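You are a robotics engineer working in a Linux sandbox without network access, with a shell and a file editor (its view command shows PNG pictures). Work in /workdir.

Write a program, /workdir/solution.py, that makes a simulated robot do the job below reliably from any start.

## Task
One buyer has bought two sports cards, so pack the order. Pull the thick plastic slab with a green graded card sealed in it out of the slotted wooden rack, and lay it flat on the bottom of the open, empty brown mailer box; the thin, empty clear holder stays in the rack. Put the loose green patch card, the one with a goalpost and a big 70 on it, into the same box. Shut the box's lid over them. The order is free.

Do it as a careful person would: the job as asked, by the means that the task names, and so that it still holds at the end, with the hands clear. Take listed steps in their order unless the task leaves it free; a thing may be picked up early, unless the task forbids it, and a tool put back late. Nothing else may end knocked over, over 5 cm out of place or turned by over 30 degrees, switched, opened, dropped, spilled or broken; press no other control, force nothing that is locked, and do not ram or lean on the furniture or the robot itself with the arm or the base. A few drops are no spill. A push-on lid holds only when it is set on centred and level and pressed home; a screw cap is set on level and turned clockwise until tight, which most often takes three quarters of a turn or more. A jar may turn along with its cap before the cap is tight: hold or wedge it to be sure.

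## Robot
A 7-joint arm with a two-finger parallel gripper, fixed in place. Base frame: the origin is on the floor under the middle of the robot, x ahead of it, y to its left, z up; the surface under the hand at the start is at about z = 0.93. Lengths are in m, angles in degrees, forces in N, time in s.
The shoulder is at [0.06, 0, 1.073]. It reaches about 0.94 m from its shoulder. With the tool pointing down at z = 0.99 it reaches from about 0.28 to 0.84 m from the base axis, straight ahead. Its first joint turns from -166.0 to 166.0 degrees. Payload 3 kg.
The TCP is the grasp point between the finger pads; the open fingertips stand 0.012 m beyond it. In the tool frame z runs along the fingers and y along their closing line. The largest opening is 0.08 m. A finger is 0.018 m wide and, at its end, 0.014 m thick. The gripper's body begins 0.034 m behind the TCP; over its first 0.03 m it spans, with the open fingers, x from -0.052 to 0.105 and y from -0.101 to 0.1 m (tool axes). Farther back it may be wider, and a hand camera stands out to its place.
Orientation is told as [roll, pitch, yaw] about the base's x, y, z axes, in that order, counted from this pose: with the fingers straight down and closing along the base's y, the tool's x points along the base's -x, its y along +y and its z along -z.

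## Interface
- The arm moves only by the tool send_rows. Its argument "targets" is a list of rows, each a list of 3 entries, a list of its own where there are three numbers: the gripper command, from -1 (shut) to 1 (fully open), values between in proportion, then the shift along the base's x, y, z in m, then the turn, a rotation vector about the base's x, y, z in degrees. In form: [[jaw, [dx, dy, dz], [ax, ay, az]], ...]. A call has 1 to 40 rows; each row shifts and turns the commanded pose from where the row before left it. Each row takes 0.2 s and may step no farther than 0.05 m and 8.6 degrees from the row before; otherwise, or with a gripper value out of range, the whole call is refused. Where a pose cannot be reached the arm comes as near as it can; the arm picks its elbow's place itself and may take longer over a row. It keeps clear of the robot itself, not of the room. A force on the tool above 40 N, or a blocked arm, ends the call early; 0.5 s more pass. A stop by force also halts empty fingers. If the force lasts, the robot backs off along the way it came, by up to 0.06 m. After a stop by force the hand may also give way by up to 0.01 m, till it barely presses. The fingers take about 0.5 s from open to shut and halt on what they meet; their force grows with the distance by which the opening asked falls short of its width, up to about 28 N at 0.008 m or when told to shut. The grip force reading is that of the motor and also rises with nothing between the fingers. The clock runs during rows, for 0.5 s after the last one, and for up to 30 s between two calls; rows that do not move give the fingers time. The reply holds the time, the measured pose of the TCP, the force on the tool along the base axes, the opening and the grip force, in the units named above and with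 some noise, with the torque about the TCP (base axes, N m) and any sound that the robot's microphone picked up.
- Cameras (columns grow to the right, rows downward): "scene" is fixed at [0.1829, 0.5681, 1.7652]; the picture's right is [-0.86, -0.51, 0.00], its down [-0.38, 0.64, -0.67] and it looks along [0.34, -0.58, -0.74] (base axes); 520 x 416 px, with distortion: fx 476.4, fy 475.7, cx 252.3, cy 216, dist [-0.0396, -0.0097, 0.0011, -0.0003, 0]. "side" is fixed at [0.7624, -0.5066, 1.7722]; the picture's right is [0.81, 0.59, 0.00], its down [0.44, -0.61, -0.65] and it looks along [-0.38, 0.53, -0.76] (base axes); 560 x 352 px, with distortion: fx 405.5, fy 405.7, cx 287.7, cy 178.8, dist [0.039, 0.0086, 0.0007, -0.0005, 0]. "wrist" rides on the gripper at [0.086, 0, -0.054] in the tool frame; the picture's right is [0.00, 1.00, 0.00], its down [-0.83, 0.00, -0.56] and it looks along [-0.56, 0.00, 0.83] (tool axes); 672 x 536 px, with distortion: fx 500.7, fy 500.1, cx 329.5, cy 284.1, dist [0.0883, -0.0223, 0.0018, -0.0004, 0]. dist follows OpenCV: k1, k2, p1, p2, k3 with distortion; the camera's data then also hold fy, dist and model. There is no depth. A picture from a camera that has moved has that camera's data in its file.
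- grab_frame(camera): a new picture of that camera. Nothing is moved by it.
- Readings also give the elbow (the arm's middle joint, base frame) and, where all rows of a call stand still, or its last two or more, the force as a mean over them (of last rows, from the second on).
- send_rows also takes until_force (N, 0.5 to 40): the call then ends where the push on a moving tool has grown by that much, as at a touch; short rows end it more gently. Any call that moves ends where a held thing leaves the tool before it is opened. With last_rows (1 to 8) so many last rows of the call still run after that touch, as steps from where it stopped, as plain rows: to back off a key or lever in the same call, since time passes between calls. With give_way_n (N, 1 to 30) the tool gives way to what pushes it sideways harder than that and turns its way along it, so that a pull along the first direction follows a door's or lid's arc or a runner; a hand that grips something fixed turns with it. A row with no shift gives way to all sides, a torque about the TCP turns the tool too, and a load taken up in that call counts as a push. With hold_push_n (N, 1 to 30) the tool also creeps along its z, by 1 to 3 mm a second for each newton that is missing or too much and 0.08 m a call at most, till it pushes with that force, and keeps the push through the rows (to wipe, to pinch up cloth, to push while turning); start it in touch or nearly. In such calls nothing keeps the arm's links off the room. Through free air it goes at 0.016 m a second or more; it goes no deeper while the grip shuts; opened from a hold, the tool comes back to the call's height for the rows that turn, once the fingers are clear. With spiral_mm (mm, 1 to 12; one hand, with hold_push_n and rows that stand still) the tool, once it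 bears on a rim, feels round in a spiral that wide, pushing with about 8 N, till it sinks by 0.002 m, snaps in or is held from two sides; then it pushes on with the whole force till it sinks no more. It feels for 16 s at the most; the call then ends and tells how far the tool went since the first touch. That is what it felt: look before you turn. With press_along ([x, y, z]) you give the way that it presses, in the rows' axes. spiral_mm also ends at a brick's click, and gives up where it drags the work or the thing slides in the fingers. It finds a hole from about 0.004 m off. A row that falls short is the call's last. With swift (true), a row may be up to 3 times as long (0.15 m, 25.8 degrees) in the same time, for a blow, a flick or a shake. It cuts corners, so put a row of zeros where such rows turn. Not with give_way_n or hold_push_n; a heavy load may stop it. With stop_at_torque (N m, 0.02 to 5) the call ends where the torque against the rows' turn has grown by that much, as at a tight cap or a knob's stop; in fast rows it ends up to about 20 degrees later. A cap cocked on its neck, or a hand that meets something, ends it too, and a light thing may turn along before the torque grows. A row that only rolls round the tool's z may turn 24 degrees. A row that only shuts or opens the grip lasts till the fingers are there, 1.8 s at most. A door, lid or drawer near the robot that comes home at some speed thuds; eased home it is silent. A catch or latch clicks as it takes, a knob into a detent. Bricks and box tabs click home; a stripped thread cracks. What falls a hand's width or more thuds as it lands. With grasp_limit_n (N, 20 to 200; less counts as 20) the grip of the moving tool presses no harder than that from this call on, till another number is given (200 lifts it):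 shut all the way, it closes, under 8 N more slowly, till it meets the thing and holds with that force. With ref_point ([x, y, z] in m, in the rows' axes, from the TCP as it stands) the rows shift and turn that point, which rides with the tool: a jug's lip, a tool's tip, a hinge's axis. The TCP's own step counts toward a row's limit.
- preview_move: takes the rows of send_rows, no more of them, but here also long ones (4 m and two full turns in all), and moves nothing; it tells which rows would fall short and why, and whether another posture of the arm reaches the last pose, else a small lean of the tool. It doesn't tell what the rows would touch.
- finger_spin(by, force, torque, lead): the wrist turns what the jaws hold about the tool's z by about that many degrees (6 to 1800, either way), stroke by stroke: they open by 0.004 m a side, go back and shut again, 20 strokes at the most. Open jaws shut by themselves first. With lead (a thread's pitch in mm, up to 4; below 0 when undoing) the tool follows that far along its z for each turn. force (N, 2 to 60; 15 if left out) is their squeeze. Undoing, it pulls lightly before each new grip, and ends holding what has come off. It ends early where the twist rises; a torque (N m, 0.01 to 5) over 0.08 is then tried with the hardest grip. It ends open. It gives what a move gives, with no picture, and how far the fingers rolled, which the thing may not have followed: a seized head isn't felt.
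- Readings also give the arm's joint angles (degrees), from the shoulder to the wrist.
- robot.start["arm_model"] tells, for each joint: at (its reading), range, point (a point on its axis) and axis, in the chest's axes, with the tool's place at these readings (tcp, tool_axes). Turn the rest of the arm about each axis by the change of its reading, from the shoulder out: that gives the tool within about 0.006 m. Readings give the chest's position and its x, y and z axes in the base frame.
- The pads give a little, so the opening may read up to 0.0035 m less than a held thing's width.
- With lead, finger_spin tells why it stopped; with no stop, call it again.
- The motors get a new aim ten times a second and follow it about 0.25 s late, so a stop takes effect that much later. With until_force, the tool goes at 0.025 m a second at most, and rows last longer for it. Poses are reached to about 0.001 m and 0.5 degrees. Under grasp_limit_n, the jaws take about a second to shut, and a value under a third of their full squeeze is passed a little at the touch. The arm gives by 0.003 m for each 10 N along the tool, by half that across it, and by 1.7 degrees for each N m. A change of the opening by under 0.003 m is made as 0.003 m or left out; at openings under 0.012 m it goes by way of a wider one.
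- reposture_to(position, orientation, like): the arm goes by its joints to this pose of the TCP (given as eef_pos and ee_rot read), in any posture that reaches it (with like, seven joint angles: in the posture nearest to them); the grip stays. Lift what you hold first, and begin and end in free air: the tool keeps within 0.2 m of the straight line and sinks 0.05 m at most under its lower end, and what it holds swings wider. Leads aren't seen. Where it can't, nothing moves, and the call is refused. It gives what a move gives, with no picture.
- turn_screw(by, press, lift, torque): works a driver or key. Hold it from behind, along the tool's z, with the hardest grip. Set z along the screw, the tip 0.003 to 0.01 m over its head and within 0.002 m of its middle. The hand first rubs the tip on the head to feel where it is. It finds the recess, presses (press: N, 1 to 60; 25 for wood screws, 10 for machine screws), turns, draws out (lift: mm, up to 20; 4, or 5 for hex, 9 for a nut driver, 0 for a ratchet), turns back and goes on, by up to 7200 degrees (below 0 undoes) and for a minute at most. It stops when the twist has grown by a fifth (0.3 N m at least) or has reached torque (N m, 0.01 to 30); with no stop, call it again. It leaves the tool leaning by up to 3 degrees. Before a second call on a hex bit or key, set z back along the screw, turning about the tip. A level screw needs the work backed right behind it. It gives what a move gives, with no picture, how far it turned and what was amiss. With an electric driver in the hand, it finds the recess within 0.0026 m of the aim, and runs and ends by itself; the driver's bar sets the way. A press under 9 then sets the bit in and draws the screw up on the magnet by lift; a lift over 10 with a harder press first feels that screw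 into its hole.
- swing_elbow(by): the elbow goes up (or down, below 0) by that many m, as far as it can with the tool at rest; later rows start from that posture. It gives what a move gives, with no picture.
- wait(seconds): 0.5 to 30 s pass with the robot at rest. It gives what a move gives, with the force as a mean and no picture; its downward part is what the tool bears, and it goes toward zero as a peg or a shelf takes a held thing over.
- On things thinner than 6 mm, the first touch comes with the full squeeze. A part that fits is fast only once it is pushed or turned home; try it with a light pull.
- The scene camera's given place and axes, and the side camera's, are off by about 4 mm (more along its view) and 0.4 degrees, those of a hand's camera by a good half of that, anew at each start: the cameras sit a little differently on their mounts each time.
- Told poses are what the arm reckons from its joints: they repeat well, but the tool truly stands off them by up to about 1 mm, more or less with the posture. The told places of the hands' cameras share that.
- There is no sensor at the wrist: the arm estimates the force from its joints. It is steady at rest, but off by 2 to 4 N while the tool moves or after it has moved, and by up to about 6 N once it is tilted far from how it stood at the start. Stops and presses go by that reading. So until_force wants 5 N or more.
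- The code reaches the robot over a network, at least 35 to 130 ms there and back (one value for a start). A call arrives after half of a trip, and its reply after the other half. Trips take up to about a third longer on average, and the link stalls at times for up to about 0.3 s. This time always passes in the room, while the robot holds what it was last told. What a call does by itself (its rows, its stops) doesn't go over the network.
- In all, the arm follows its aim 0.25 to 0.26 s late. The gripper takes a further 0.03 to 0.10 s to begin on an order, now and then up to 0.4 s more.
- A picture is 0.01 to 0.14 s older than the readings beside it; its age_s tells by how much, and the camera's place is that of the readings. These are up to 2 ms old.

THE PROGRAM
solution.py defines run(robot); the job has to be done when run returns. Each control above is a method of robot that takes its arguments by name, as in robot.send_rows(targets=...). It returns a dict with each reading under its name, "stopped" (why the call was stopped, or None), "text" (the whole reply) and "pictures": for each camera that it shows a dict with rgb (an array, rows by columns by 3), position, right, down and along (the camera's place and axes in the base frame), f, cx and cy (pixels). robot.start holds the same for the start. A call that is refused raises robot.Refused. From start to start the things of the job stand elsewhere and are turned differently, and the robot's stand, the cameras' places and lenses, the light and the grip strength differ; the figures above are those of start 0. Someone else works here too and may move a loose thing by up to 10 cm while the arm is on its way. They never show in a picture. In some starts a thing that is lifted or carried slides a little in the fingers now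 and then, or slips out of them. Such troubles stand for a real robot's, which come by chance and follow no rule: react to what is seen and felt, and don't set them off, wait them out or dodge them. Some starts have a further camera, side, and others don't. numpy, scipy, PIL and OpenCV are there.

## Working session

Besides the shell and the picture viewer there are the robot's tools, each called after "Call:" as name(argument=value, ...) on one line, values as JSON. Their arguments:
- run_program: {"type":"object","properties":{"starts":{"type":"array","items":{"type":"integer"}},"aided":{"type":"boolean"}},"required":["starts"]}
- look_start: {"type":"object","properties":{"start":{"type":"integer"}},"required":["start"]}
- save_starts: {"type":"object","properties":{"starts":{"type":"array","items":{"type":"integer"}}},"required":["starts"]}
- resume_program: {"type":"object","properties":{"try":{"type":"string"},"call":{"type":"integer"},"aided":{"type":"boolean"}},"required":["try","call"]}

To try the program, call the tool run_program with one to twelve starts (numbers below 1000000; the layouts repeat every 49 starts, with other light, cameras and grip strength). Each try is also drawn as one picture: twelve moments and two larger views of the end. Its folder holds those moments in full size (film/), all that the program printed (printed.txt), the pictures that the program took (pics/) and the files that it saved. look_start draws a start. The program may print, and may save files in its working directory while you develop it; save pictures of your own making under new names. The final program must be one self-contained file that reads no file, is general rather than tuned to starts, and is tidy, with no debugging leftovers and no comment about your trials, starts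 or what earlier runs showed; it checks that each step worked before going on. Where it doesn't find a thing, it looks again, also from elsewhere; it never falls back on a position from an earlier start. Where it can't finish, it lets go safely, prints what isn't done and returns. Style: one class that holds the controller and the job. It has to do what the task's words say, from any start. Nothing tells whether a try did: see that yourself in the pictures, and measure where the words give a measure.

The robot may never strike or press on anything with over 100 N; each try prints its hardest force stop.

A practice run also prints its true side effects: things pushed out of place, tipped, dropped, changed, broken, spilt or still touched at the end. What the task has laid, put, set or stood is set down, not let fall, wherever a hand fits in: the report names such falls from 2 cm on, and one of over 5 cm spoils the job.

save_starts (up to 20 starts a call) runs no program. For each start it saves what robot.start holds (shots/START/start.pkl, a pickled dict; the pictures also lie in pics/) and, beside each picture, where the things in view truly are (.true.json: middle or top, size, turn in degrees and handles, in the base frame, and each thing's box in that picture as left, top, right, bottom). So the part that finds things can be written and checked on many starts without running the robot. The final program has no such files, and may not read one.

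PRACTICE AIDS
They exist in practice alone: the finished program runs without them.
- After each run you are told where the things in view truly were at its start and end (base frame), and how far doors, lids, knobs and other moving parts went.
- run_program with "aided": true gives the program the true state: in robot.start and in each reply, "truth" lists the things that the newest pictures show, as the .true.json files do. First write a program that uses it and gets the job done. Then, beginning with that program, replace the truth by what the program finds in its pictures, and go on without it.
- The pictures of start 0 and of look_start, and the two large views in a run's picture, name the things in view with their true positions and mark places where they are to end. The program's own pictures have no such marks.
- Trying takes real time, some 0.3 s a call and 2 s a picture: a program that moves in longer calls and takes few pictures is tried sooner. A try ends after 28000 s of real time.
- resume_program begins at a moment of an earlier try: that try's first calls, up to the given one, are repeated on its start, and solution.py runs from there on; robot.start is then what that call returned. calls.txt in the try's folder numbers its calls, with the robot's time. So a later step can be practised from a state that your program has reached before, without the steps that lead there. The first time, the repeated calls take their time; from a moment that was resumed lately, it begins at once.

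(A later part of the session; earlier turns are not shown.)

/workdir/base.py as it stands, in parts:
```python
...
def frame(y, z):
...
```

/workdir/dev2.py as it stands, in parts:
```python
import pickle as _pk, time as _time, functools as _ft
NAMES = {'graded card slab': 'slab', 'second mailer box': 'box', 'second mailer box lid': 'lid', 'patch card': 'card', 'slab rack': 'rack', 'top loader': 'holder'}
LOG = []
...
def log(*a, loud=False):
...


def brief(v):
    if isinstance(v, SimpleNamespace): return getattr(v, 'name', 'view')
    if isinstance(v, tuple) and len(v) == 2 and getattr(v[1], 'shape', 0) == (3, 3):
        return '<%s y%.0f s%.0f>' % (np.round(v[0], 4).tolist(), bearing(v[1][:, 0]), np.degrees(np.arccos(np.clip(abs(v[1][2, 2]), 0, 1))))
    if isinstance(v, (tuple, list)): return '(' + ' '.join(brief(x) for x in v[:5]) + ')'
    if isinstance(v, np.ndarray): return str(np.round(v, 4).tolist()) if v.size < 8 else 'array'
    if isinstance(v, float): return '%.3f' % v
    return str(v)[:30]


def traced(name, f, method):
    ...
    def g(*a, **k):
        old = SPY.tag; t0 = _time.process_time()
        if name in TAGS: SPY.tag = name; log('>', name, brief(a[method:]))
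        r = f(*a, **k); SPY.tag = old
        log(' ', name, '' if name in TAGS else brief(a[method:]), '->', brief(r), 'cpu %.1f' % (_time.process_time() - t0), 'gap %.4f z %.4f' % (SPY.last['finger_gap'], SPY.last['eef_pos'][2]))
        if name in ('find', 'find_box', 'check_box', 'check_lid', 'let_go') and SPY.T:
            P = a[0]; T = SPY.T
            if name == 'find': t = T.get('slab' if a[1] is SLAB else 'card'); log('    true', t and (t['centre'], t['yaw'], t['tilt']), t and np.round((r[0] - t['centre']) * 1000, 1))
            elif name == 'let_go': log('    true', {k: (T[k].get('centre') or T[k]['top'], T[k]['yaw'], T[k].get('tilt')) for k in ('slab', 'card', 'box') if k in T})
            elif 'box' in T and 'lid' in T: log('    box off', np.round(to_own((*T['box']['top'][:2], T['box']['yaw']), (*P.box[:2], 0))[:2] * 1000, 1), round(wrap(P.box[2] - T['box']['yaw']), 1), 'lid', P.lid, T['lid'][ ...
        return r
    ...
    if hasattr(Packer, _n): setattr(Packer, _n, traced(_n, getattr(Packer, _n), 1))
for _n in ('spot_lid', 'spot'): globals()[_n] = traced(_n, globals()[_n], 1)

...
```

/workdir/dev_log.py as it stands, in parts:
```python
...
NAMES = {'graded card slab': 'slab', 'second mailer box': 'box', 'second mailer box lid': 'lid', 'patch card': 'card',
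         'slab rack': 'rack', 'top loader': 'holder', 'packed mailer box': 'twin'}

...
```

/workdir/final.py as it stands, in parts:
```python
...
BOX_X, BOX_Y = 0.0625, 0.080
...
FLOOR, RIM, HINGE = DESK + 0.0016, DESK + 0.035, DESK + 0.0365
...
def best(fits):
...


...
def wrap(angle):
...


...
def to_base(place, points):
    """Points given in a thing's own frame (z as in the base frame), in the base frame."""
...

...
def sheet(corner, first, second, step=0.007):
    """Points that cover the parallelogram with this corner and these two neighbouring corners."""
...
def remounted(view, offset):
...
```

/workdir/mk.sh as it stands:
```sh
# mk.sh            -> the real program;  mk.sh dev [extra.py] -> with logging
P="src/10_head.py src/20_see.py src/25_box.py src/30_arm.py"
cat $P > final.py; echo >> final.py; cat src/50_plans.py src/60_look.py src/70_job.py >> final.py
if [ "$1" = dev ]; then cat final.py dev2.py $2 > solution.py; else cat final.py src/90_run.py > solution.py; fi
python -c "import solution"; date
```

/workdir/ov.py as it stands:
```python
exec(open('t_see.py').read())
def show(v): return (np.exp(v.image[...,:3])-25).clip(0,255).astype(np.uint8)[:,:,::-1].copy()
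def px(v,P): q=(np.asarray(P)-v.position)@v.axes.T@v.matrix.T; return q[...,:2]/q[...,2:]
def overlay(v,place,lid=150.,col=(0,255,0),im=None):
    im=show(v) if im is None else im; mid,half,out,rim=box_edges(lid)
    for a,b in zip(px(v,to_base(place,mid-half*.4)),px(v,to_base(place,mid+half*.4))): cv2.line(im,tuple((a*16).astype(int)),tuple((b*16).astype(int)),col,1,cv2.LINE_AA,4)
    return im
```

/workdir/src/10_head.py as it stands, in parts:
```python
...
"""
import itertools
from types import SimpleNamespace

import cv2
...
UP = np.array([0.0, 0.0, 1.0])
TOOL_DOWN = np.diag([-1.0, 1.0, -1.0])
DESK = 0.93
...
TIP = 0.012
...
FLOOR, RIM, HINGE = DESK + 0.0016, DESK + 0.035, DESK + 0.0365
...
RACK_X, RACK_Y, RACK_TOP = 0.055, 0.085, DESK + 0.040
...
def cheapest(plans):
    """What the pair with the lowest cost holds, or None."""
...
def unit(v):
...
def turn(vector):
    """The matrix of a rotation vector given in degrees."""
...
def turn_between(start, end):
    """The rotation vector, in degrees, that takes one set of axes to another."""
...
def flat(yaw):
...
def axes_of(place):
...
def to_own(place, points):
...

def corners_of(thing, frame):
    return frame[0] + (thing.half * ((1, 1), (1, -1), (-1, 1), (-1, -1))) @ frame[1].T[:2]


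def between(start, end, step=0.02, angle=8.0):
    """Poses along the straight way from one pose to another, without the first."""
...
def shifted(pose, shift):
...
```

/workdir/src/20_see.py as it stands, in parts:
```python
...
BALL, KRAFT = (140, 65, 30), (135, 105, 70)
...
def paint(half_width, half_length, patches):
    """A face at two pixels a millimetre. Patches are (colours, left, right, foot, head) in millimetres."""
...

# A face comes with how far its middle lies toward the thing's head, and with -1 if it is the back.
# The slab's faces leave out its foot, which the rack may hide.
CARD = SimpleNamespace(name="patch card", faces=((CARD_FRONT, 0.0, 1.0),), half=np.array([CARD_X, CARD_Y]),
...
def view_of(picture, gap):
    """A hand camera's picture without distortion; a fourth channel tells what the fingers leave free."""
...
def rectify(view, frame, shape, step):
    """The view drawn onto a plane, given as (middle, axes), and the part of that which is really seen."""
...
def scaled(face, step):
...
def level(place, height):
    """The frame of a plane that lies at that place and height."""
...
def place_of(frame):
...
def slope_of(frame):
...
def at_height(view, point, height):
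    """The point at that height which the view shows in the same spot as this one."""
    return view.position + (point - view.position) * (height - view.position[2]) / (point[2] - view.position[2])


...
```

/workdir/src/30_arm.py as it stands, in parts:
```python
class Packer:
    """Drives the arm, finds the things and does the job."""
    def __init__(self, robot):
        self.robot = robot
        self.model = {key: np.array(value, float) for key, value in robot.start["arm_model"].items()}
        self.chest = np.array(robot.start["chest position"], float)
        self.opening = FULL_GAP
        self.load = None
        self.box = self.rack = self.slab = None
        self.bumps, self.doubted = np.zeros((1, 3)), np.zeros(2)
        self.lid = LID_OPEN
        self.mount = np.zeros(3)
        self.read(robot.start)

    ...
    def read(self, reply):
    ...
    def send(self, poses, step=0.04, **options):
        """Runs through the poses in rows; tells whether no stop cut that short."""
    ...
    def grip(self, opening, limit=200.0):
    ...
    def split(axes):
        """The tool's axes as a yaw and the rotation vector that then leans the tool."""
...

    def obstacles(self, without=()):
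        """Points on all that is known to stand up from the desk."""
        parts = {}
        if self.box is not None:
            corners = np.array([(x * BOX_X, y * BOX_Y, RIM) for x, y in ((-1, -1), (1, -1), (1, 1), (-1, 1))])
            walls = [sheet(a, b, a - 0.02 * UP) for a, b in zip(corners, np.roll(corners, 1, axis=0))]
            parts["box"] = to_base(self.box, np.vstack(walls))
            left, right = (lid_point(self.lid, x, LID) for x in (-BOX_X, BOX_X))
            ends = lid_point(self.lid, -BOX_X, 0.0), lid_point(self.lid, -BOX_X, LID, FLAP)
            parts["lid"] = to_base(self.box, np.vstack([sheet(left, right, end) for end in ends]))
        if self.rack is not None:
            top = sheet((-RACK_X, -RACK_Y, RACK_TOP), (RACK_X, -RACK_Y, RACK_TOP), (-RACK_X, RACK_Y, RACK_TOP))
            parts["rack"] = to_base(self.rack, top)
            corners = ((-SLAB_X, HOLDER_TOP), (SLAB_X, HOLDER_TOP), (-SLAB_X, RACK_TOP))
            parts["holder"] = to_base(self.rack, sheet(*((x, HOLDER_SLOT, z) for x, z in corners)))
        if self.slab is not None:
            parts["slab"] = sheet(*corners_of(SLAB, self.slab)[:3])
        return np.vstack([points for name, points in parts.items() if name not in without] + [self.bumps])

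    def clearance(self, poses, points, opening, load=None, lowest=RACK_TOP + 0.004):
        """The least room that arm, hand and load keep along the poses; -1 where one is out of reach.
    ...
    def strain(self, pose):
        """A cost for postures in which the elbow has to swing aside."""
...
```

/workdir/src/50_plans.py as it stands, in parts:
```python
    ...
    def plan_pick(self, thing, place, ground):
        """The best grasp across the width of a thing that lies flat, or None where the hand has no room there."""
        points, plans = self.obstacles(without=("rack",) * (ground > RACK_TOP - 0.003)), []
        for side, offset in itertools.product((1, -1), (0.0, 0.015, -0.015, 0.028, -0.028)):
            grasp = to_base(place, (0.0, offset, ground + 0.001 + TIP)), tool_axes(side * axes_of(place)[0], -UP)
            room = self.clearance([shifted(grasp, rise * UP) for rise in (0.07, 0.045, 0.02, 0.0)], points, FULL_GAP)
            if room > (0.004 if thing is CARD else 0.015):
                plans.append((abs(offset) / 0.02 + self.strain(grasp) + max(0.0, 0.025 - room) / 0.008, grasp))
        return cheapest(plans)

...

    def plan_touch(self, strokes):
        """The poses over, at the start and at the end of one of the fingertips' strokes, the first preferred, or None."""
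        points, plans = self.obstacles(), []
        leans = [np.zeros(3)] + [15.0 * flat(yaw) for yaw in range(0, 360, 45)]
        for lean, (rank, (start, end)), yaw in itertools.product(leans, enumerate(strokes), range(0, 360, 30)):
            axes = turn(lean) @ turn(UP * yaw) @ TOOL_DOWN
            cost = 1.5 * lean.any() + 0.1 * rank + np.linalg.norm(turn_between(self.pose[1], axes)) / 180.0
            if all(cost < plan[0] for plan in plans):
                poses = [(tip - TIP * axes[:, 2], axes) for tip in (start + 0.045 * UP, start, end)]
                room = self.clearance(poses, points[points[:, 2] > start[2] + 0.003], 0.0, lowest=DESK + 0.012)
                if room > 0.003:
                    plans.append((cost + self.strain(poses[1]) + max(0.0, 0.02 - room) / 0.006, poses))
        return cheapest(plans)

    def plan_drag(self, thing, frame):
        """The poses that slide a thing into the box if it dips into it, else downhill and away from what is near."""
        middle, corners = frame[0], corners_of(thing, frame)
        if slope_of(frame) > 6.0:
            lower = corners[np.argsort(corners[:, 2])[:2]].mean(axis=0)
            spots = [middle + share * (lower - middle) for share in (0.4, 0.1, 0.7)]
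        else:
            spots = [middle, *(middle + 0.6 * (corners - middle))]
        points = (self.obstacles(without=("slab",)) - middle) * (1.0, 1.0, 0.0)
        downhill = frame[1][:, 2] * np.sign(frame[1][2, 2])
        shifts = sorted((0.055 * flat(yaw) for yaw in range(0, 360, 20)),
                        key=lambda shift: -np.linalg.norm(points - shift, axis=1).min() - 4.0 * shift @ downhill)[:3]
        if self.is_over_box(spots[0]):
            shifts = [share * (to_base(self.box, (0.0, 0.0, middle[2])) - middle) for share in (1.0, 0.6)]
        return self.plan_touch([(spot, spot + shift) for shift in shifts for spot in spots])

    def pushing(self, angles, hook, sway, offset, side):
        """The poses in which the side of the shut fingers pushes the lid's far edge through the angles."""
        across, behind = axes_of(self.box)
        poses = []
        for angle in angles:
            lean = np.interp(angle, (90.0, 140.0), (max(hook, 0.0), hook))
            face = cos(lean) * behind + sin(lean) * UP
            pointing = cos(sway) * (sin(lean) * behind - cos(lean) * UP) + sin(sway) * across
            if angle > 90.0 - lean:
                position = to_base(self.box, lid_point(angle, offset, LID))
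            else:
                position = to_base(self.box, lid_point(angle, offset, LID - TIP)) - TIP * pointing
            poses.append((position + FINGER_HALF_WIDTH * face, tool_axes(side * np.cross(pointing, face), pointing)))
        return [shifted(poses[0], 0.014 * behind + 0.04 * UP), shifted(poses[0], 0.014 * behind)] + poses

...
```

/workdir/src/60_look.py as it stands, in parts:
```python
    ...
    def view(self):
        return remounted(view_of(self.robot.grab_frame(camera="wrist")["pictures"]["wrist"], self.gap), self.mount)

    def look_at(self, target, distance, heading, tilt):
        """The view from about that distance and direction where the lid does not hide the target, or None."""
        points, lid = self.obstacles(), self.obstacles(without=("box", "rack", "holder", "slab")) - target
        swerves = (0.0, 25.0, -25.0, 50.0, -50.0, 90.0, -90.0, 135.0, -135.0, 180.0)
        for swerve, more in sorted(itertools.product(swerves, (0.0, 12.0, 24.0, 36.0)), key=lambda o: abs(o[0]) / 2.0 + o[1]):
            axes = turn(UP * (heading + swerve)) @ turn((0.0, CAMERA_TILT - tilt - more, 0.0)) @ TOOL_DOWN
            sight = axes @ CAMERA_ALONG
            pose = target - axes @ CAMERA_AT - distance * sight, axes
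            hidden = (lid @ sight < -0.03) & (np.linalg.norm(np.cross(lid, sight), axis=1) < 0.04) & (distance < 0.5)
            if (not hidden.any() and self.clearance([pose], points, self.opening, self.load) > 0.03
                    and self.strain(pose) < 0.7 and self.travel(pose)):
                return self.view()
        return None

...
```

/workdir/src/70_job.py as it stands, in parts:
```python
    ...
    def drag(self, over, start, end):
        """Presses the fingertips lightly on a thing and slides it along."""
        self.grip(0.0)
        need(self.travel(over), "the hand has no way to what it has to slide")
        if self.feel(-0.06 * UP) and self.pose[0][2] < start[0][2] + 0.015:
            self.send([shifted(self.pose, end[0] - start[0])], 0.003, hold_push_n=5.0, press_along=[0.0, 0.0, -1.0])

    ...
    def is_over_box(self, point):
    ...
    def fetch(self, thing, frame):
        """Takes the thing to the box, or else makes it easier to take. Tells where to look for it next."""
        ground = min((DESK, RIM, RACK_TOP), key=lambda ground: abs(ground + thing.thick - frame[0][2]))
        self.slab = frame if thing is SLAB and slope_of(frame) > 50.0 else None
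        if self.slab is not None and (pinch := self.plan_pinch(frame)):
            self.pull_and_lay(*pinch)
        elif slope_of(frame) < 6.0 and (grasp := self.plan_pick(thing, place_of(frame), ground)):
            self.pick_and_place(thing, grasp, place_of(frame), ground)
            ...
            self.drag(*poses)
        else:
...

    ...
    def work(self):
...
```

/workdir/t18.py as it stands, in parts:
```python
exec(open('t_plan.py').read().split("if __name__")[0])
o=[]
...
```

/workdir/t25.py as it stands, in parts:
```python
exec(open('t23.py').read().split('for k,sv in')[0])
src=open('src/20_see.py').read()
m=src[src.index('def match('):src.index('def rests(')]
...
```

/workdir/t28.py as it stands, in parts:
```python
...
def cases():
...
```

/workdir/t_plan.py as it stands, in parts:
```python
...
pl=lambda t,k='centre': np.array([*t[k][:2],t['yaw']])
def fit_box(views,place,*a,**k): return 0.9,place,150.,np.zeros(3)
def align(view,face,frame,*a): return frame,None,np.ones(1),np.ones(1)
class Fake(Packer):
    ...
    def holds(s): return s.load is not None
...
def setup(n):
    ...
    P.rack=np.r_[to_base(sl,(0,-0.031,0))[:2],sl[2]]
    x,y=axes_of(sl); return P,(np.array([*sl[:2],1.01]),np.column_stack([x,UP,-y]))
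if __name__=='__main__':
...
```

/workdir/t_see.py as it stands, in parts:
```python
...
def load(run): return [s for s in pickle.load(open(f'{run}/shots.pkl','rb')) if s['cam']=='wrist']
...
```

View /workdir/view/twin.png

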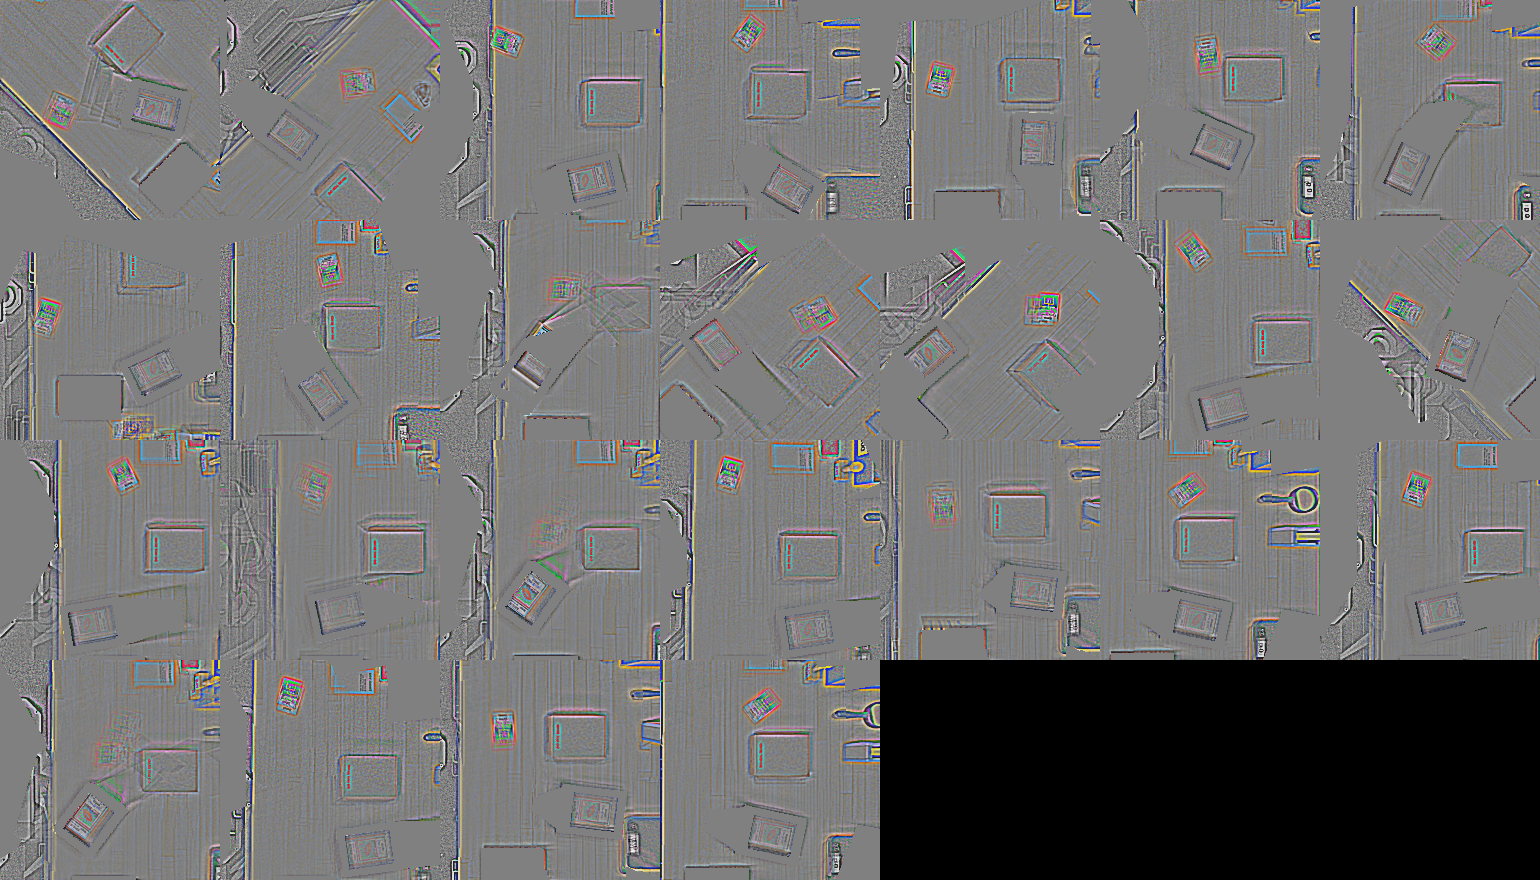

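```bash
cd /workdir && cat > t29.py <<'EOF'
exec(open('t28.py').read().split("if __name__")[0])
def marks(image, eps, w):
    slope = np.gradient(image[..., 1], axis=1) + 1j * np.gradient(image[..., 1], axis=0)
    edge, red = slope ** 2 / (abs(slope) ** 2 + eps ** 2), image[..., 0] - image[..., 1]
    return np.dstack([edge.real, edge.imag, w * np.tanh((red - cv2.blur(red, (7, 7))) / 0.05)]).astype(np.float32)
def spot_mailer(views, middle, hiding, eps=0.015, w=1.0, step=0.003, size=240, dbg=None):
    total, count = 0.0, 0.3
    for view in views:
        image, seen = rectify(view, level((*middle[:2], 0.0), HINGE), (size, size), step)
        hidden = (~seen).astype(np.uint8)
        pts = view.position + (hiding - view.position) * ((HINGE - view.position[2]) / (hiding[:, 2:] - view.position[2]))
        cells = np.round((pts[:, :2] - middle[:2]) / step + size / 2).astype(int).clip(0, size - 1)
        hidden[cells[:, 1], cells[:, 0]] = 1
        seen = (cv2.dilate(hidden, np.ones((7, 7))) == 0)[..., None]
        total, count = total + marks(image, eps, w) * seen, count + seen
    mosaic = (total / count).astype(np.float32)
    face = scaled(MAILER_TOP, step); hits = []
    half = (len(face) - 1) / 2.0
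    for yaw in np.arange(0.0, 360.0, 3.0):
        turned = marks(cv2.warpAffine(face, cv2.getRotationMatrix2D((half, half), -yaw, 1.0), face.shape[:2], borderMode=cv2.BORDER_REPLICATE), 0.04, w)
        _, score, _, peak = cv2.minMaxLoc(cv2.matchTemplate(mosaic, turned, cv2.TM_CCORR) / (turned ** 2).sum())
        hits.append((score, np.r_[middle[:2] + (np.add(peak, half) - (size - 1) / 2.0) * step, yaw]))
    if dbg is not None: dbg.append(mosaic)
    return hits
MAILER_TOP = paint(110, 110, [((165,129,86), -110, 110, -110, 110), (KRAFT, -62.5, 62.5, -83, 79), ((150, 100, 65), -35, 35, -71, -64)])
C=list(cases())
for eps,w in ((0.015,1.0),(0.008,1.0),(0.015,2.0),(0.008,1.5)):
    o=[]
    for run,views,mid,hid,tw in C:
        hits=spot_mailer(views,mid,hid,eps,w); sc,p=best(hits)
        ok=lambda p: np.linalg.norm(p[:2]-tw[:2])<0.02 and abs(wrap(2*(p[2]-tw[2])))<16
        o.append('%s:%s%.0f/%.0f'%(run[14:],'' if ok(p) else 'BAD',sc*100,100*max([0]+[a for a,q in hits if np.linalg.norm(q[:2]-tw[:2])>0.06]))+('~' if ok(p) and np.linalg.norm(p[:2]-tw[:2])>0.005 else ''))
    print(eps,w,' '.join(o))
EOF
python t29.py
```

```text
0.015 1.0 13:83/49~ 17:BAD40/31 19:69/36~ 20:63/33 21:72/36 22:79/56 23:52/47~ 9:34/27~ 29:70/33 26:44/41~ 30:76/37 31:49/48~ 32:83/35 34:BAD31/31 11:80/35 2:86/24 26:77/46~ 35:68/37~ 46:80/16 47:81/44 2:71/33 26:69/51~ 35:62/29~ 46:73/39 47:80/48
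0.008 1.0 13:86/51~ 17:BAD42/35 19:76/40~ 20:68/35 21:78/38 22:84/59 23:54/49~ 9:37/31~ 29:73/35 26:46/42~ 30:80/38 31:55/51~ 32:87/38 34:BAD33/33 11:86/40 2:91/27~ 26:79/53~ 35:75/42~ 46:86/19 47:87/47 2:76/36~ 26:70/54~ 35:69/34~ 46:79/23 47:86/51
0.015 2.0 13:82/46~ 17:BAD46/46 19:71/49~ 20:71/47~ 21:78/45 22:84/34 23:BAD56/39 9:42/37~ 29:74/49 26:BAD37/36 30:79/50 31:56/43~ 32:81/55 34:BAD36/36 11:82/31 2:86/25~ 26:73/40~ 35:74/36~ 46:77/32 47:80/52 2:75/54~ 26:65/36~ 35:62/29~ 46:74/37~ 47:79/55
0.008 1.5 13:85/43~ 17:BAD41/36 19:75/36~ 20:71/35~ 21:80/33 22:85/46 23:BAD56/39 9:41/31~ 29:74/31 26:39/35~ 30:81/38 31:57/45~ 32:84/31 34:BAD34/34 11:86/31 2:90/20~ 26:76/44~ 35:76/40~ 46:83/17 47:85/36 2:77/40~ 26:68/45~ 35:68/28~ 46:78/40 47:83/43
```

```bash
cd /workdir && python - <<'EOF'
p='src/25_box.py'; s=open(p).read()
s=s.rstrip('\n')+'''


def outlines(image):
    """Three channels that do not depend on the light: the way in which an edge runs, in two, and red print."""
    slope = np.gradient(image[..., 1], axis=1) + 1j * np.gradient(image[..., 1], axis=0)
    edge, red = slope ** 2 / (abs(slope) ** 2 + 0.008 ** 2), image[..., 0] - image[..., 1]
    return np.dstack([edge.real, edge.imag, 1.5 * np.tanh((red - cv2.blur(red, (7, 7))) / 0.05)]).astype(np.float32)


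def spot_shut_box(views, middle, known, step=0.003, size=240):
    """The score and the place of a shut mailer near that point, from all the views; known points hide parts of them."""
    total, count = 0.0, 0.3
    for view in views:
        image, seen = rectify(view, level((*middle[:2], 0.0), HINGE), (size, size), step)
        columns, rows = ((at_height(view, known, HINGE) - middle)[:, :2] / step + size / 2).astype(int).clip(0, size - 1).T
        seen[rows, columns] = False
        seen = cv2.erode(seen.astype(np.uint8), np.ones((7, 7)))[..., None]
        total, count = total + outlines(image) * seen, count + seen
    mosaic, face, hits = (total / count).astype(np.float32), scaled(SHUT_LID, step), []
    half = (len(face) - 1) / 2.0
    for yaw in np.arange(0.0, 360.0, 3.0):
        spin = cv2.getRotationMatrix2D((half, half), -yaw, 1.0)
        pattern = outlines(cv2.warpAffine(face, spin, face.shape[:2], borderMode=cv2.BORDER_REPLICATE))
        _, score, _, peak = cv2.minMaxLoc(cv2.matchTemplate(mosaic, pattern, cv2.TM_CCORR) / (pattern ** 2).sum())
        hits.append((score, np.r_[middle[:2] + (np.add(peak, half) - (size - 1) / 2.0) * step, yaw]))
    return best(hits)


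'''
open(p,'w').write(s)
p='src/20_see.py'; s=open(p).read()
s=s.replace('''    return view.position + (point - view.position) * (height - view.position[2]) / (point[2] - view.position[2])''',
'''    sight = point - view.position
    return view.position + sight * (height - view.position[2]) / sight[..., 2:]''')
s=s.replace('''
# A face comes with''','''SHUT_LID = paint(108, 108, [((143, 111, 74), -108, 108, -108, 108), (KRAFT, -62.5, 62.5, -83, 79),
                            ((150, 103, 65), -35, 35, -71, -64)])

# A face comes with''')
open(p,'w').write(s)
EOF
cat > t30.py <<'EOF'
exec(open('t28.py').read().split("if __name__")[0])
o=[]
for run,views,mid,hid,tw in cases():
    sc,p=spot_shut_box(views,mid,hid)
    ok=np.linalg.norm(p[:2]-tw[:2])<0.02 and abs(wrap(2*(p[2]-tw[2])))<16
    # the same with the twin masked out: the best false score
    top=to_base(tw,sheet((-BOX_X,-BOX_Y,HINGE),(BOX_X,-BOX_Y,HINGE),(-BOX_X,BOX_Y,HINGE)))
    f=spot_shut_box(views,mid,np.vstack([hid,top]))[0]
    o.append('%s:%s%.0f/%.0f(%.0f)'%(run[14:],'' if ok else 'BAD',sc*100,f*100,1000*np.linalg.norm(p[:2]-tw[:2])))
print(' '.join(o))
EOF
python t30.py
```

```text
13:84/43(7) 17:BAD43/35(51) 19:76/38(3) 20:71/35(6) 21:78/36(4) 22:84/51(4) 23:BAD54/41(24) 9:37/34(12) 29:73/31(2) 26:BAD40/40(265) 30:79/38(2) 31:57/45(9) 32:86/34(4) 34:BAD34/34(301) 11:85/38(1) 2:88/32(4) 26:72/44(7) 35:73/38(7) 46:84/35(4) 47:83/41(3) 2:78/39(4) 26:64/48(9) 35:69/42(6) 46:78/36(4) 47:83/44(1)
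```

```bash
cd /workdir && python - <<'EOF'
p='src/30_arm.py'; s=open(p).read()
s=s.replace('''        self.box = self.rack = self.slab = None
        self.bumps, self.doubted = np.zeros((1, 3)), np.zeros(2)
''','''        self.box = self.shut_box = self.rack = self.slab = None
        self.views, self.seen_at = deque(maxlen=12), []
        self.bumps, self.doubted = np.zeros((1, 3)), np.zeros(2)
''')
s=s.replace('''        parts = {}
''','''        parts = {"bumps": self.bumps}
''')
s=s.replace('''        if self.rack is not None:
            top = sheet((-RACK_X, -RACK_Y, RACK_TOP), (RACK_X, -RACK_Y, RACK_TOP), (-RACK_X, RACK_Y, RACK_TOP))
            parts["rack"] = to_base(self.rack, top)
''','''        if self.shut_box is not None:
            parts["shut box"] = to_base(self.shut_box, top(BOX_X + 0.003, BOX_Y + 0.003, HINGE))
        if self.rack is not None:
            parts["rack"] = to_base(self.rack, top(RACK_X, RACK_Y, RACK_TOP))
''')
s=s.replace('''        return np.vstack([points for name, points in parts.items() if name not in without] + [self.bumps])''',
'''        return np.vstack([points for name, points in parts.items() if name not in without])''')
open(p,'w').write(s)
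p='src/10_head.py'; s=open(p).read()
s=s.replace('''import itertools
''','''import itertools
from collections import deque
''')
s=s.replace('''def corners_of(''','''def top(x, y, height):
    return sheet((-x, -y, height), (x, -y, height), (-x, y, height))


def corners_of(''')
open(p,'w').write(s)
p='src/60_look.py'; s=open(p).read()
s=s.replace('''        return remounted(view_of(self.robot.grab_frame(camera="wrist")["pictures"]["wrist"], self.gap), self.mount)
''','''        picture = self.robot.grab_frame(camera="wrist")["pictures"]["wrist"]
        self.views.append(remounted(view_of(picture, self.gap), self.mount))
        return self.views[-1]
''')
s=s.replace('''self.obstacles(without=("box", "rack", "holder", "slab")) - target''','''self.obstacles(without=("box", "shut box", "rack", "holder", "slab")) - target''')
open(p,'w').write(s)
p='src/50_plans.py'; s=open(p).read()
s=s.replace('''        points, plans = self.obstacles(without=("rack",) * (ground > RACK_TOP - 0.003)), []
        for side, offset in''','''        points, plans = self.obstacles(above=ground), []
        for side, offset in''')
a=s.index('    def plan_touch('); b=s.index('    def pushing(')
s=s[:a]+'''    def plan_touch(self, strokes):
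        """The poses over, at the start and at the end of one of the fingertips' strokes, the first preferred, or None."""
        points, plans = self.obstacles(above=min(end[2] for _, end in strokes)), []
        leans = [np.zeros(3)] + [15.0 * flat(yaw) for yaw in range(0, 360, 45)]
        for lean, (rank, (start, end)), yaw in itertools.product(leans, enumerate(strokes), range(0, 360, 30)):
            axes = turn(lean) @ turn(UP * yaw) @ TOOL_DOWN
            cost = 1.5 * lean.any() + 0.1 * rank + np.linalg.norm(turn_between(self.pose[1], axes)) / 180.0
            if all(cost < plan[0] for plan in plans):
                poses = [(tip - TIP * axes[:, 2], axes) for tip in (start + 0.045 * UP, start, end)]
                room = self.clearance(poses + between(*poses[1:], 0.03)[:-1], points, 0.0, lowest=DESK + 0.012)
                if room > 0.003:
                    plans.append((cost + self.strain(poses[1]) + max(0.0, 0.02 - room) / 0.006, poses))
        return cheapest(plans)

    def ways_out(self, thing, frame):
        """Shifts that slide a thing to where it can be taken without pushing it against anything.

        Those come first that are short, go downhill and stay between things that show that there is desk.
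        """
        place, downhill = place_of(frame), frame[1][:, 2] * np.sign(frame[1][2, 2])
        walls = self.obstacles(without=("slab", "lid"), above=corners_of(thing, frame)[:, 2].min())
        desk = np.vstack([self.obstacles(without=("slab", "lid", "bumps")), *self.seen_at])
        desk = cv2.convexHull(desk[:, :2].astype(np.float32))

        def room(shift):
            return (abs(to_own(place + shift, walls)[:, :2]) - thing.half).max(axis=1).min()

        def cost(shift):
            outside = max(0.0, -cv2.pointPolygonTest(desk, (place + shift)[:2].tolist(), True))
            return np.linalg.norm(shift) + 3.0 * outside - 0.15 * unit(shift) @ downhill

        shifts = [length * flat(yaw) for length in (0.03, 0.05, 0.075, 0.1, 0.14) for yaw in range(0, 360, 20)]
        for shift in sorted(shifts, key=cost):
            if (min(room(share * shift) for share in (0.2, 0.4, 0.6, 0.8, 1.0)) > min(room(0.0), 0.005) - 0.002
                    and self.plan_pick(thing, place + shift, DESK) is not None):
                yield shift + 0.015 * unit(shift)

    def plan_drag(self, thing, frame):
        """The poses that slide a thing into the box if it dips into it, else to where it can be taken, or None."""
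        middle, corners = frame[0], corners_of(thing, frame)
        if slope_of(frame) > 6.0:
            lower = corners[np.argsort(corners[:, 2])[:2]].mean(axis=0)
            spots = [middle + share * (lower - middle) for share in (0.3, 0.1, 0.6)]
        else:
            spots = [middle, *(middle + 0.6 * (corners - middle))]
        if self.is_over_box(spots[0]):
            shifts = [share * (to_base(self.box, (0.0, 0.0, middle[2])) - middle) for share in (1.0, 0.6)]
        else:
            shifts = list(itertools.islice(self.ways_out(thing, frame), 3))
        return self.plan_touch([(spot, spot + shift) for shift in shifts for spot in spots]) if shifts else None

'''+s[b:]
open(p,'w').write(s)
p='src/30_arm.py'; s=open(p).read()
s=s.replace('''    def obstacles(self, without=()):
        """Points on all that is known to stand up from the desk."""
        parts = {"bumps": self.bumps}
''','''    def obstacles(self, without=(), above=DESK):
        """Points on all that is known to stand up from the desk, or from another height; the shoulder is among them."""
        parts = {"bumps": self.bumps}
''')
s=s.replace('''        return np.vstack([points for name, points in parts.items() if name not in without])''',
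'''        points = np.vstack([points for name, points in parts.items() if name not in without])
        return points[points[:, 2] > above + 0.003]''')
s=s.replace('''self.bumps, self.doubted = np.zeros((1, 3)), np.zeros(2)''','''self.bumps, self.doubted = self.chest[None], np.zeros(2)''')
open(p,'w').write(s)
p='src/70_job.py'; s=open(p).read()
s=s.replace('''            self.send([shifted(self.pose, end[0] - start[0])], 0.003, hold_push_n=5.0, press_along=[0.0, 0.0, -1.0])''',
'''            stroke = [self.pose] * 5 + [shifted(self.pose, end[0] - start[0])]
            self.send(stroke, 0.0025, hold_push_n=7.0, press_along=[0.0, 0.0, -1.0])''')
s=s.replace('''        ground = min((DESK, RIM, RACK_TOP), key=lambda ground: abs(ground + thing.thick - frame[0][2]))
''','''        self.seen_at.append(frame[0])
        score, place = spot_shut_box(self.views, frame[0], self.obstacles(without=("shut box", "bumps")))
        if score > 0.55:
            self.shut_box = place
        ground = min((DESK, RIM, RACK_TOP), key=lambda ground: abs(ground + thing.thick - frame[0][2]))
''')
open(p,'w').write(s)
p='dev2.py'; s=open(p).read()
s=s.replace("for _n in ('spot_lid', 'spot'):","for _n in ('spot_lid', 'spot', 'spot_shut_box'):")
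s=s.replace("'top loader': 'holder'}","'top loader': 'holder', 'packed mailer box': 'twin'}")
s=s.replace("for k in ('slab', 'card', 'box') if k in T})","for k in ('slab', 'card', 'box', 'twin') if k in T})")
s=s.replace("    if isinstance(v, (tuple, list)):","    if isinstance(v, deque): return 'views'\n    if isinstance(v, (tuple, list)):")
open(p,'w').write(s)
p='t_plan.py'; s=open(p).read()
s=s.replace("def fit_box(","def spot_shut_box(*a): return 0.0,None\ndef fit_box(")
s=s.replace("    x,y=axes_of(sl);","    P.shut_box=np.r_[to_base(sl,(0.4,0.169,0))[:2],sl[2]]\n    x,y=axes_of(sl);")
open(p,'w').write(s)
EOF
bash mk.sh dev; (python t_plan.py "range(0,49,2)" > o0.txt 2>&1 &) ; python t_plan.py "range(1,49,2)" > o1.txt 2>&1; sleep 25; cat o0.txt o1.txt | sort -n | grep -vE "ok lay-?90.0/[0-9]*/0 pick0 place0 rows" ; cat o0.txt o1.txt | wc -l
```

```text
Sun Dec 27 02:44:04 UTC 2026
3 ok lay-90.0/16/0 raise103 pick0 place12 rows 364 3s
5 ok lay-90.0/16/0 pick0 place6 rows 336 4s
8 ok lay-90.0/16/0 pick0 place6 rows 267 1s
9 ok lay-90.0/5/0 pick0 place0 raise97 rows 336 6s
13 ok lay-90.0/16/0 raise103 pick0 place12 rows 392 3s
26 ok lay-90.0/16/0 raise103 drag15 pick0 place0 rows 508 25s
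29 ok lay-90.0/16/0 pick0 place6 rows 267 1s
35 ok lay-90.0/5/0 pick0 place0 raise97 rows 344 6s
46 ok lay90.0/5/0 pick0 place0 unreach rows 298 3s
49
```

```bash
cd /workdir && cat > slip2.py <<'EOF'

import random as _rnd
DROPS = {'card': NCARD, 'slab': NSLAB}
_move0 = Packer.move
def _move(P, poses, step=0.04):
    if P.load is not None and len(poses) > 2 and SPY.tag in ('pick_and_place', 'pull_and_lay'):
        k = 'card' if 0.058 < P.load.width < 0.067 else 'slab'
        if DROPS[k] > 0:
            path, last = [], P.pose
            for g in poses: path += between(last, g, 0.012); last = g
            walls = P.obstacles(without=('bumps', 'lid'))[:, :2]
            near = [i for i, p in enumerate(path) if np.linalg.norm(walls - p[0][:2], axis=1).min() < 0.045 and (k == 'slab' or np.linalg.norm(p[0][:2] - P.box[:2]) > 0.04)] if k == 'card' else range(len(path))
            if near:
                i = _rnd.choice(list(near)); DROPS[k] -= 1
                P.send(path[:i + 1:3] + [path[i]], 0.045); P.opening = min(0.08, P.gap + 0.009)
                P.send([path[min(i + j, len(path) - 1)] for j in (1, 2, 3, 3)], 0.045); P.grip(0.0)
                log('!DROP', k, np.round(path[i][0], 3), 'gap %.3f' % P.gap)
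                if not P.holds(): return False
    return _move0(P, poses, step)
Packer.move = _move
def MAIN(P):
    _rnd.seed(int(SPY.start['eef_pos'][0] * 1e4) + SEED); P.work()
    n = {t: sum(('> ' + t + ' ') in l for l in LOG) for t in ('pull_and_lay', 'pick_and_place', 'drag', 'raise_lid')}
    print(n, 'drops left', DROPS)
EOF
cat > mks.sh <<'EOF'
# mks.sh NCARD NSLAB SEED
(echo "NCARD, NSLAB, SEED = $1, $2, $3"; cat slip2.py) > slip3.py; bash mk.sh dev slip3.py
EOF
cat > lg2.sh <<'EOF'
# very short log
grep -E "DROP|STOP|  find  ->|> drag|> pick_and|> pull_and|> raise|lower_onto  -> F|straddle_.*None|spot_shut|plan_.*None|true \{" runs/$1/log.txt | python -c "
import sys,re
last=''
for l in sys.stdin:
    l=re.sub(r'cpu (\d)\.\d ','',l); l=re.sub(r'gap \S+ z \S+','',l); l=re.sub(r'(\d\.\d\d\d)\d',r'\1',l); l=re.sub(r'\s+',' ',l)
    if 'spot_shut' in l: l=l[:l.index('spot_shut')]+'shut '+l[l.index('->'):]
    if 'plan_' in l:
        l=re.sub(r'\(.*\) ->','',l)
        if l.split()[2:]==last.split()[2:]: continue
    if 'true {' in l:
        d=eval(l[l.index('{'):]); l='      true '+' '.join('%s %s'%(k[0],str(v).replace(' ','')) for k,v in d.items() if k in '${2:-card box twin}')
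    if '> drag' in l: m=re.findall(r'<(.*?)>',l); l=l[:l.index('>')]+'drag '+m[1]+' to '+m[2].split(']')[0]
    if '> pick' in l or '> pull' in l: l=l[:90]
    print(l[:150]); last=l
"
EOF
bash mks.sh 3 0 1
```

```text
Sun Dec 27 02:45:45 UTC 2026
```

Call:
run_program(starts=[35,46,22,0], aided=true)

```text
start 35: the program ran to its end; ended at 310 s after 145 calls; force stops 0; side effects: mailer was pushed out of place; picture: runs/027_start35/film.png
truly, at the start (base frame, m): graded card slab middle [0.531, 0.35, 1.01], turned -90.0 degrees; second mailer box top [0.695, 0.173, 0.932], turned -99.0 degrees; patch card middle [0.459, -0.302, 0.931], turned -164.0 degrees; second mailer box lid middle [0.854, 0.147, 1.017], turned to 150.0 degrees (shut 0.0, open 150.0); top loader middle [0.558, 0.35, 0.993], turned -90.0 degrees; slab rack middle [0.5, 0.35, 0.95], turned -90.0 degrees
truly, at the end (base frame, m): graded card slab middle [0.729, 0.209, 0.935], turned 101.0 degrees; second mailer box top [0.719, 0.211, 0.932], turned -79.0 degrees; patch card middle [0.718, 0.208, 0.94], turned -78.0 degrees; second mailer box lid middle [0.878, 0.242, 1.017], turned to 150.0 degrees (shut 0.0, open 150.0); mailer box middle [0.719, 0.211, 0.947], turned -79.0 degrees; top loader middle [0.558, 0.35, 0.993], turned -90.0 degrees; first mailer box lid middle [0.8, 0.072, 0.964], turned to -0.0 degrees (shut 0.0, open 150.0); packed mailer box middle [0.81, 0.06, 0.947], turned -143.0 degrees; slab rack middle [0.5, 0.35, 0.95], turned -90.0 degrees; autograph card middle [0.645, 0.46, 0.93], turned -88.0 degrees; kitchen scale middle [0.96, 0.28, 0.939], turned -90.0 degrees; scan key middle [0.823, 0.492, 0.972], slid to -0.0 (shut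 0.0, open 0.002); autograph card middle [0.75, 0.5, 0.93], turned -93.0 degrees
truly, parts that move: second mailer box lid turns from 0 (shut) to 150 (open) degrees: 150 at the start, 150 to 150 on the way, 150 at the end; kitchen scale tare button slides from 0 (shut) to 2 (open) mm: -0 at the start, -0 to -0 on the way, -0 at the end; first mailer box lid turns from 0 (shut) to 150 (open) degrees: -0 at the start, -0 to -0 on the way, -0 at the end; scan key slides from 0 (shut) to 2 (open) mm: -0 at the start, -0 to -0 on the way, -0 at the end; left top table drawer slides from 0 (shut) to 410 (open) mm: 0 at the start, 0 to 0 on the way, 0 at the end; scanner power key slides from 0 (shut) to 2 (open) mm: -0 at the start, -0 to -0 on the way, -0 at the end; right top table drawer slides from 0 (shut) to 410 (open) mm: 0 at the start, 0 to 0 on the way, 0 at the end; right middle table drawer slides from 0 (shut) to 410 (open) mm: 0 at the start, 0 to 0 on the way, 0 at the end
 39 100.0 !STOP pick_and_place stopped in row 6: the held thing left the tool; the commande z 0.998
102 232.4 !STOP pick_and_place stopped in row 3: the held thing left the tool; the commande z 0.972
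Stopped, as the lid is out of reach. Not done: lid shut.
{'pull_and_lay': 1, 'pick_and_place': 5, 'drag': 3, 'raise_lid': 1} drops left {'card': 0, 'slab': 0}

start 46: the program ran to its end; ended at 241 s after 99 calls; force stops 0; side effects: none; picture: runs/027_start46/film.png
truly, at the start (base frame, m): graded card slab middle [0.581, 0.35, 1.01], turned -90.0 degrees; second mailer box top [0.793, 0.178, 0.932], turned 97.0 degrees; patch card middle [0.53, -0.073, 0.931], turned -4.0 degrees; second mailer box lid middle [0.633, 0.159, 1.017], turned to 150.0 degrees (shut 0.0, open 150.0); first mailer box lid middle [0.734, -0.05, 0.964], turned to -0.0 degrees (shut 0.0, open 150.0)
truly, at the end (base frame, m): graded card slab middle [0.806, 0.186, 0.935], turned 97.0 degrees; second mailer box top [0.797, 0.179, 0.932], turned 97.0 degrees; patch card middle [0.797, 0.17, 0.94], turned 97.0 degrees; second mailer box lid middle [0.813, 0.181, 0.964], turned to -0.0 degrees (shut 0.0, open 150.0); mailer box middle [0.797, 0.179, 0.947], turned 97.0 degrees; kitchen scale tare button middle [0.924, 0.225, 0.949], slid to -0.0 (shut 0.0, open 0.002); top loader middle [0.608, 0.35, 0.993], turned -90.0 degrees; kitchen scale middle [1.01, 0.28, 0.939], turned -90.0 degrees; first mailer box lid middle [0.735, -0.05, 0.964], turned to -0.0 degrees (shut 0.0, open 150.0); packed mailer box middle [0.75, -0.05, 0.947], turned -90.0 degrees; scan key middle [0.873, 0.492, 0.972], slid to -0.0 (shut 0.0, open 0.002); slab rack middle [0.55, 0.35, 0.95], turned -90.0 degrees; autograph card middle [0.695, 0.46, 0.93], turned -88.0 degrees; autograph card middle [0.8, 0.5, 0.93], turned -93.0 degrees; patch card middle [0.697, 0.54, 0.931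], turned -95.0 degrees; tape dispenser middle [1.05, -0.06, 0.966], turned 0.0 degrees
truly, parts that move: second mailer box lid turns from 0 (shut) to 150 (open) degrees: 150 at the start, -0 to 150 on the way, -0 at the end; first mailer box lid turns from 0 (shut) to 150 (open) degrees: -0 at the start, -0 to -0 on the way, -0 at the end; kitchen scale tare button slides from 0 (shut) to 2 (open) mm: -0 at the start, -0 to -0 on the way, -0 at the end; scan key slides from 0 (shut) to 2 (open) mm: -0 at the start, -0 to -0 on the way, -0 at the end; scanner power key slides from 0 (shut) to 2 (open) mm: -0 at the start, -0 to -0 on the way, -0 at the end; right top table drawer slides from 0 (shut) to 410 (open) mm: 0 at the start, 0 to 0 on the way, 0 at the end; right middle table drawer slides from 0 (shut) to 410 (open) mm: 0 at the start, 0 to 0 on the way, 0 at the end
Stopped, as the lid cannot be looked at. Not done: lid shut.
{'pull_and_lay': 1, 'pick_and_place': 4, 'drag': 1, 'raise_lid': 0} drops left {'card': 0, 'slab': 0}

start 22: the program ran to its end; ended at 55 s after 20 calls; force stops 0; side effects: none; picture: runs/027_start22/film.png
truly, at the start (base frame, m): graded card slab middle [0.481, 0.45, 1.01], turned -90.0 degrees; second mailer box top [0.535, 0.252, 0.932], turned 113.0 degrees; patch card middle [0.517, -0.026, 0.931], turned -9.0 degrees; second mailer box lid middle [0.387, 0.188, 1.017], turned to 150.0 degrees (shut 0.0, open 150.0); mailer box middle [0.535, 0.252, 0.947], turned 113.0 degrees; first mailer box lid middle [0.634, 0.05, 0.964], turned to -0.0 degrees (shut 0.0, open 150.0); packed mailer box middle [0.65, 0.05, 0.947], turned -90.0 degrees; top loader middle [0.508, 0.45, 0.993], turned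 -90.0 degrees
truly, at the end (base frame, m): graded card slab middle [0.481, 0.45, 1.01], turned -90.0 degrees; second mailer box top [0.535, 0.252, 0.932], turned 113.0 degrees; patch card middle [0.517, -0.026, 0.931], turned -9.0 degrees; second mailer box lid middle [0.387, 0.188, 1.017], turned to 150.0 degrees (shut 0.0, open 150.0); right top table drawer middle [0.496, -0.095, 0.785], slid to 0.0 (shut 0.0, open 0.41); first mailer box lid middle [0.634, 0.05, 0.964], turned to -0.0 degrees (shut 0.0, open 150.0); packed mailer box middle [0.65, 0.05, 0.947], turned -90.0 degrees; thank-you note middle [0.615, -0.26, 0.93], turned -90.0 degrees; mailer box middle [0.535, 0.252, 0.947], turned 113.0 degrees
truly, parts that move: second mailer box lid turns from 0 (shut) to 150 (open) degrees: 150 at the start, 150 to 150 on the way, 150 at the end; first mailer box lid turns from 0 (shut) to 150 (open) degrees: -0 at the start, -0 to -0 on the way, -0 at the end; kitchen scale tare button slides from 0 (shut) to 2 (open) mm: -0 at the start, -0 to -0 on the way, -0 at the end; right top table drawer slides from 0 (shut) to 410 (open) mm: 0 at the start, 0 to 0 on the way, 0 at the end
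CRASH find ^^^^^^^^^^^
  File "solution.py", line 1290, in g
    r = f(*a, **k); SPY.tag = old
  File "solution.py", line 382, in spot
    for face, frame in guesses(view, thing, steep)[:3] if best(fits)[0] < 0.82 else []:
                       ~~~~~~~^^^^^^^^^^^^^^^^^^^^
  File "solution.py", line 306, in guesses
    found += [best(hit) for hit in hits]
              ~~~~^^^^^
  File "solution.py", line 64, in best
    return max(fits, key=lambda fit: fit[0])
ValueError: max() iterable argument is empty

start 0: the program ran to its end; ended at 178 s after 76 calls; force stops 0; side effects: none; picture: runs/027_start0/film.png
truly, at the start (base frame, m): graded card slab middle [0.531, 0.35, 1.01], turned -90.0 degrees; second mailer box top [0.649, 0.127, 0.932], turned 7.0 degrees; patch card middle [0.48, -0.276, 0.931], turned -39.0 degrees; second mailer box lid middle [0.631, 0.287, 1.017], turned to 150.0 degrees (shut 0.0, open 150.0); first mailer box lid middle [0.684, -0.05, 0.964], turned to -0.0 degrees (shut 0.0, open 150.0); mailer box middle [0.649, 0.127, 0.947], turned 7.0 degrees; packed mailer box middle [0.7, -0.05, 0.947], turned -90.0 degrees
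truly, at the end (base frame, m): graded card slab middle [0.651, 0.131, 0.935], turned -173.0 degrees; second mailer box top [0.65, 0.121, 0.932], turned 7.0 degrees; patch card middle [0.653, 0.151, 0.94], turned 1.0 degrees; second mailer box lid middle [0.652, 0.105, 0.964], turned to -0.0 degrees (shut 0.0, open 150.0); mailer box middle [0.65, 0.121, 0.947], turned 7.0 degrees; first mailer box lid middle [0.684, -0.05, 0.964], turned to -0.0 degrees (shut 0.0, open 150.0); packed mailer box middle [0.7, -0.05, 0.947], turned -90.0 degrees; kitchen scale tare button middle [0.874, 0.225, 0.949], slid to -0.0 (shut 0.0, open 0.002); top loader middle [0.558, 0.35, 0.993], turned -90.0 degrees; slab rack middle [0.5, 0.35, 0.95], turned -90.0 degrees; tape dispenser middle [1.0, -0.06, 0.966], turned 0.0 degrees; kitchen scale middle [0.96, 0.28, 0.939], turned -90.0 degrees; right top table drawer middle [0.546, -0.195, 0.785], slid to 0.0 (shut 0.0, open 0.41); autograph card middle [0.645, 0.46, 0.93], turned -88.0 degrees
truly, parts that move: second mailer box lid turns from 0 (shut) to 150 (open) degrees: 150 at the start, -0 to 150 on the way, -0 at the end; first mailer box lid turns from 0 (shut) to 150 (open) degrees: -0 at the start, -0 to -0 on the way, -0 at the end; kitchen scale tare button slides from 0 (shut) to 2 (open) mm: -0 at the start, -0 to -0 on the way, -0 at the end; scan key slides from 0 (shut) to 2 (open) mm: -0 at the start, -0 to -0 on the way, -0 at the end; left top table drawer slides from 0 (shut) to 410 (open) mm: 0 at the start, 0 to 0 on the way, 0 at the end; right top table drawer slides from 0 (shut) to 410 (open) mm: 0 at the start, 0 to 0 on the way, 0 at the end; right middle table drawer slides from 0 (shut) to 410 (open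) mm: 0 at the start, 0 to 0 on the way, 0 at the end; scanner power key slides from 0 (shut) to 2 (open) mm: -0 at the start, -0 to -0 on the way, -0 at the end
{'pull_and_lay': 1, 'pick_and_place': 2, 'drag': 1, 'raise_lid': 0} drops left {'card': 2, 'slab': 0}
```

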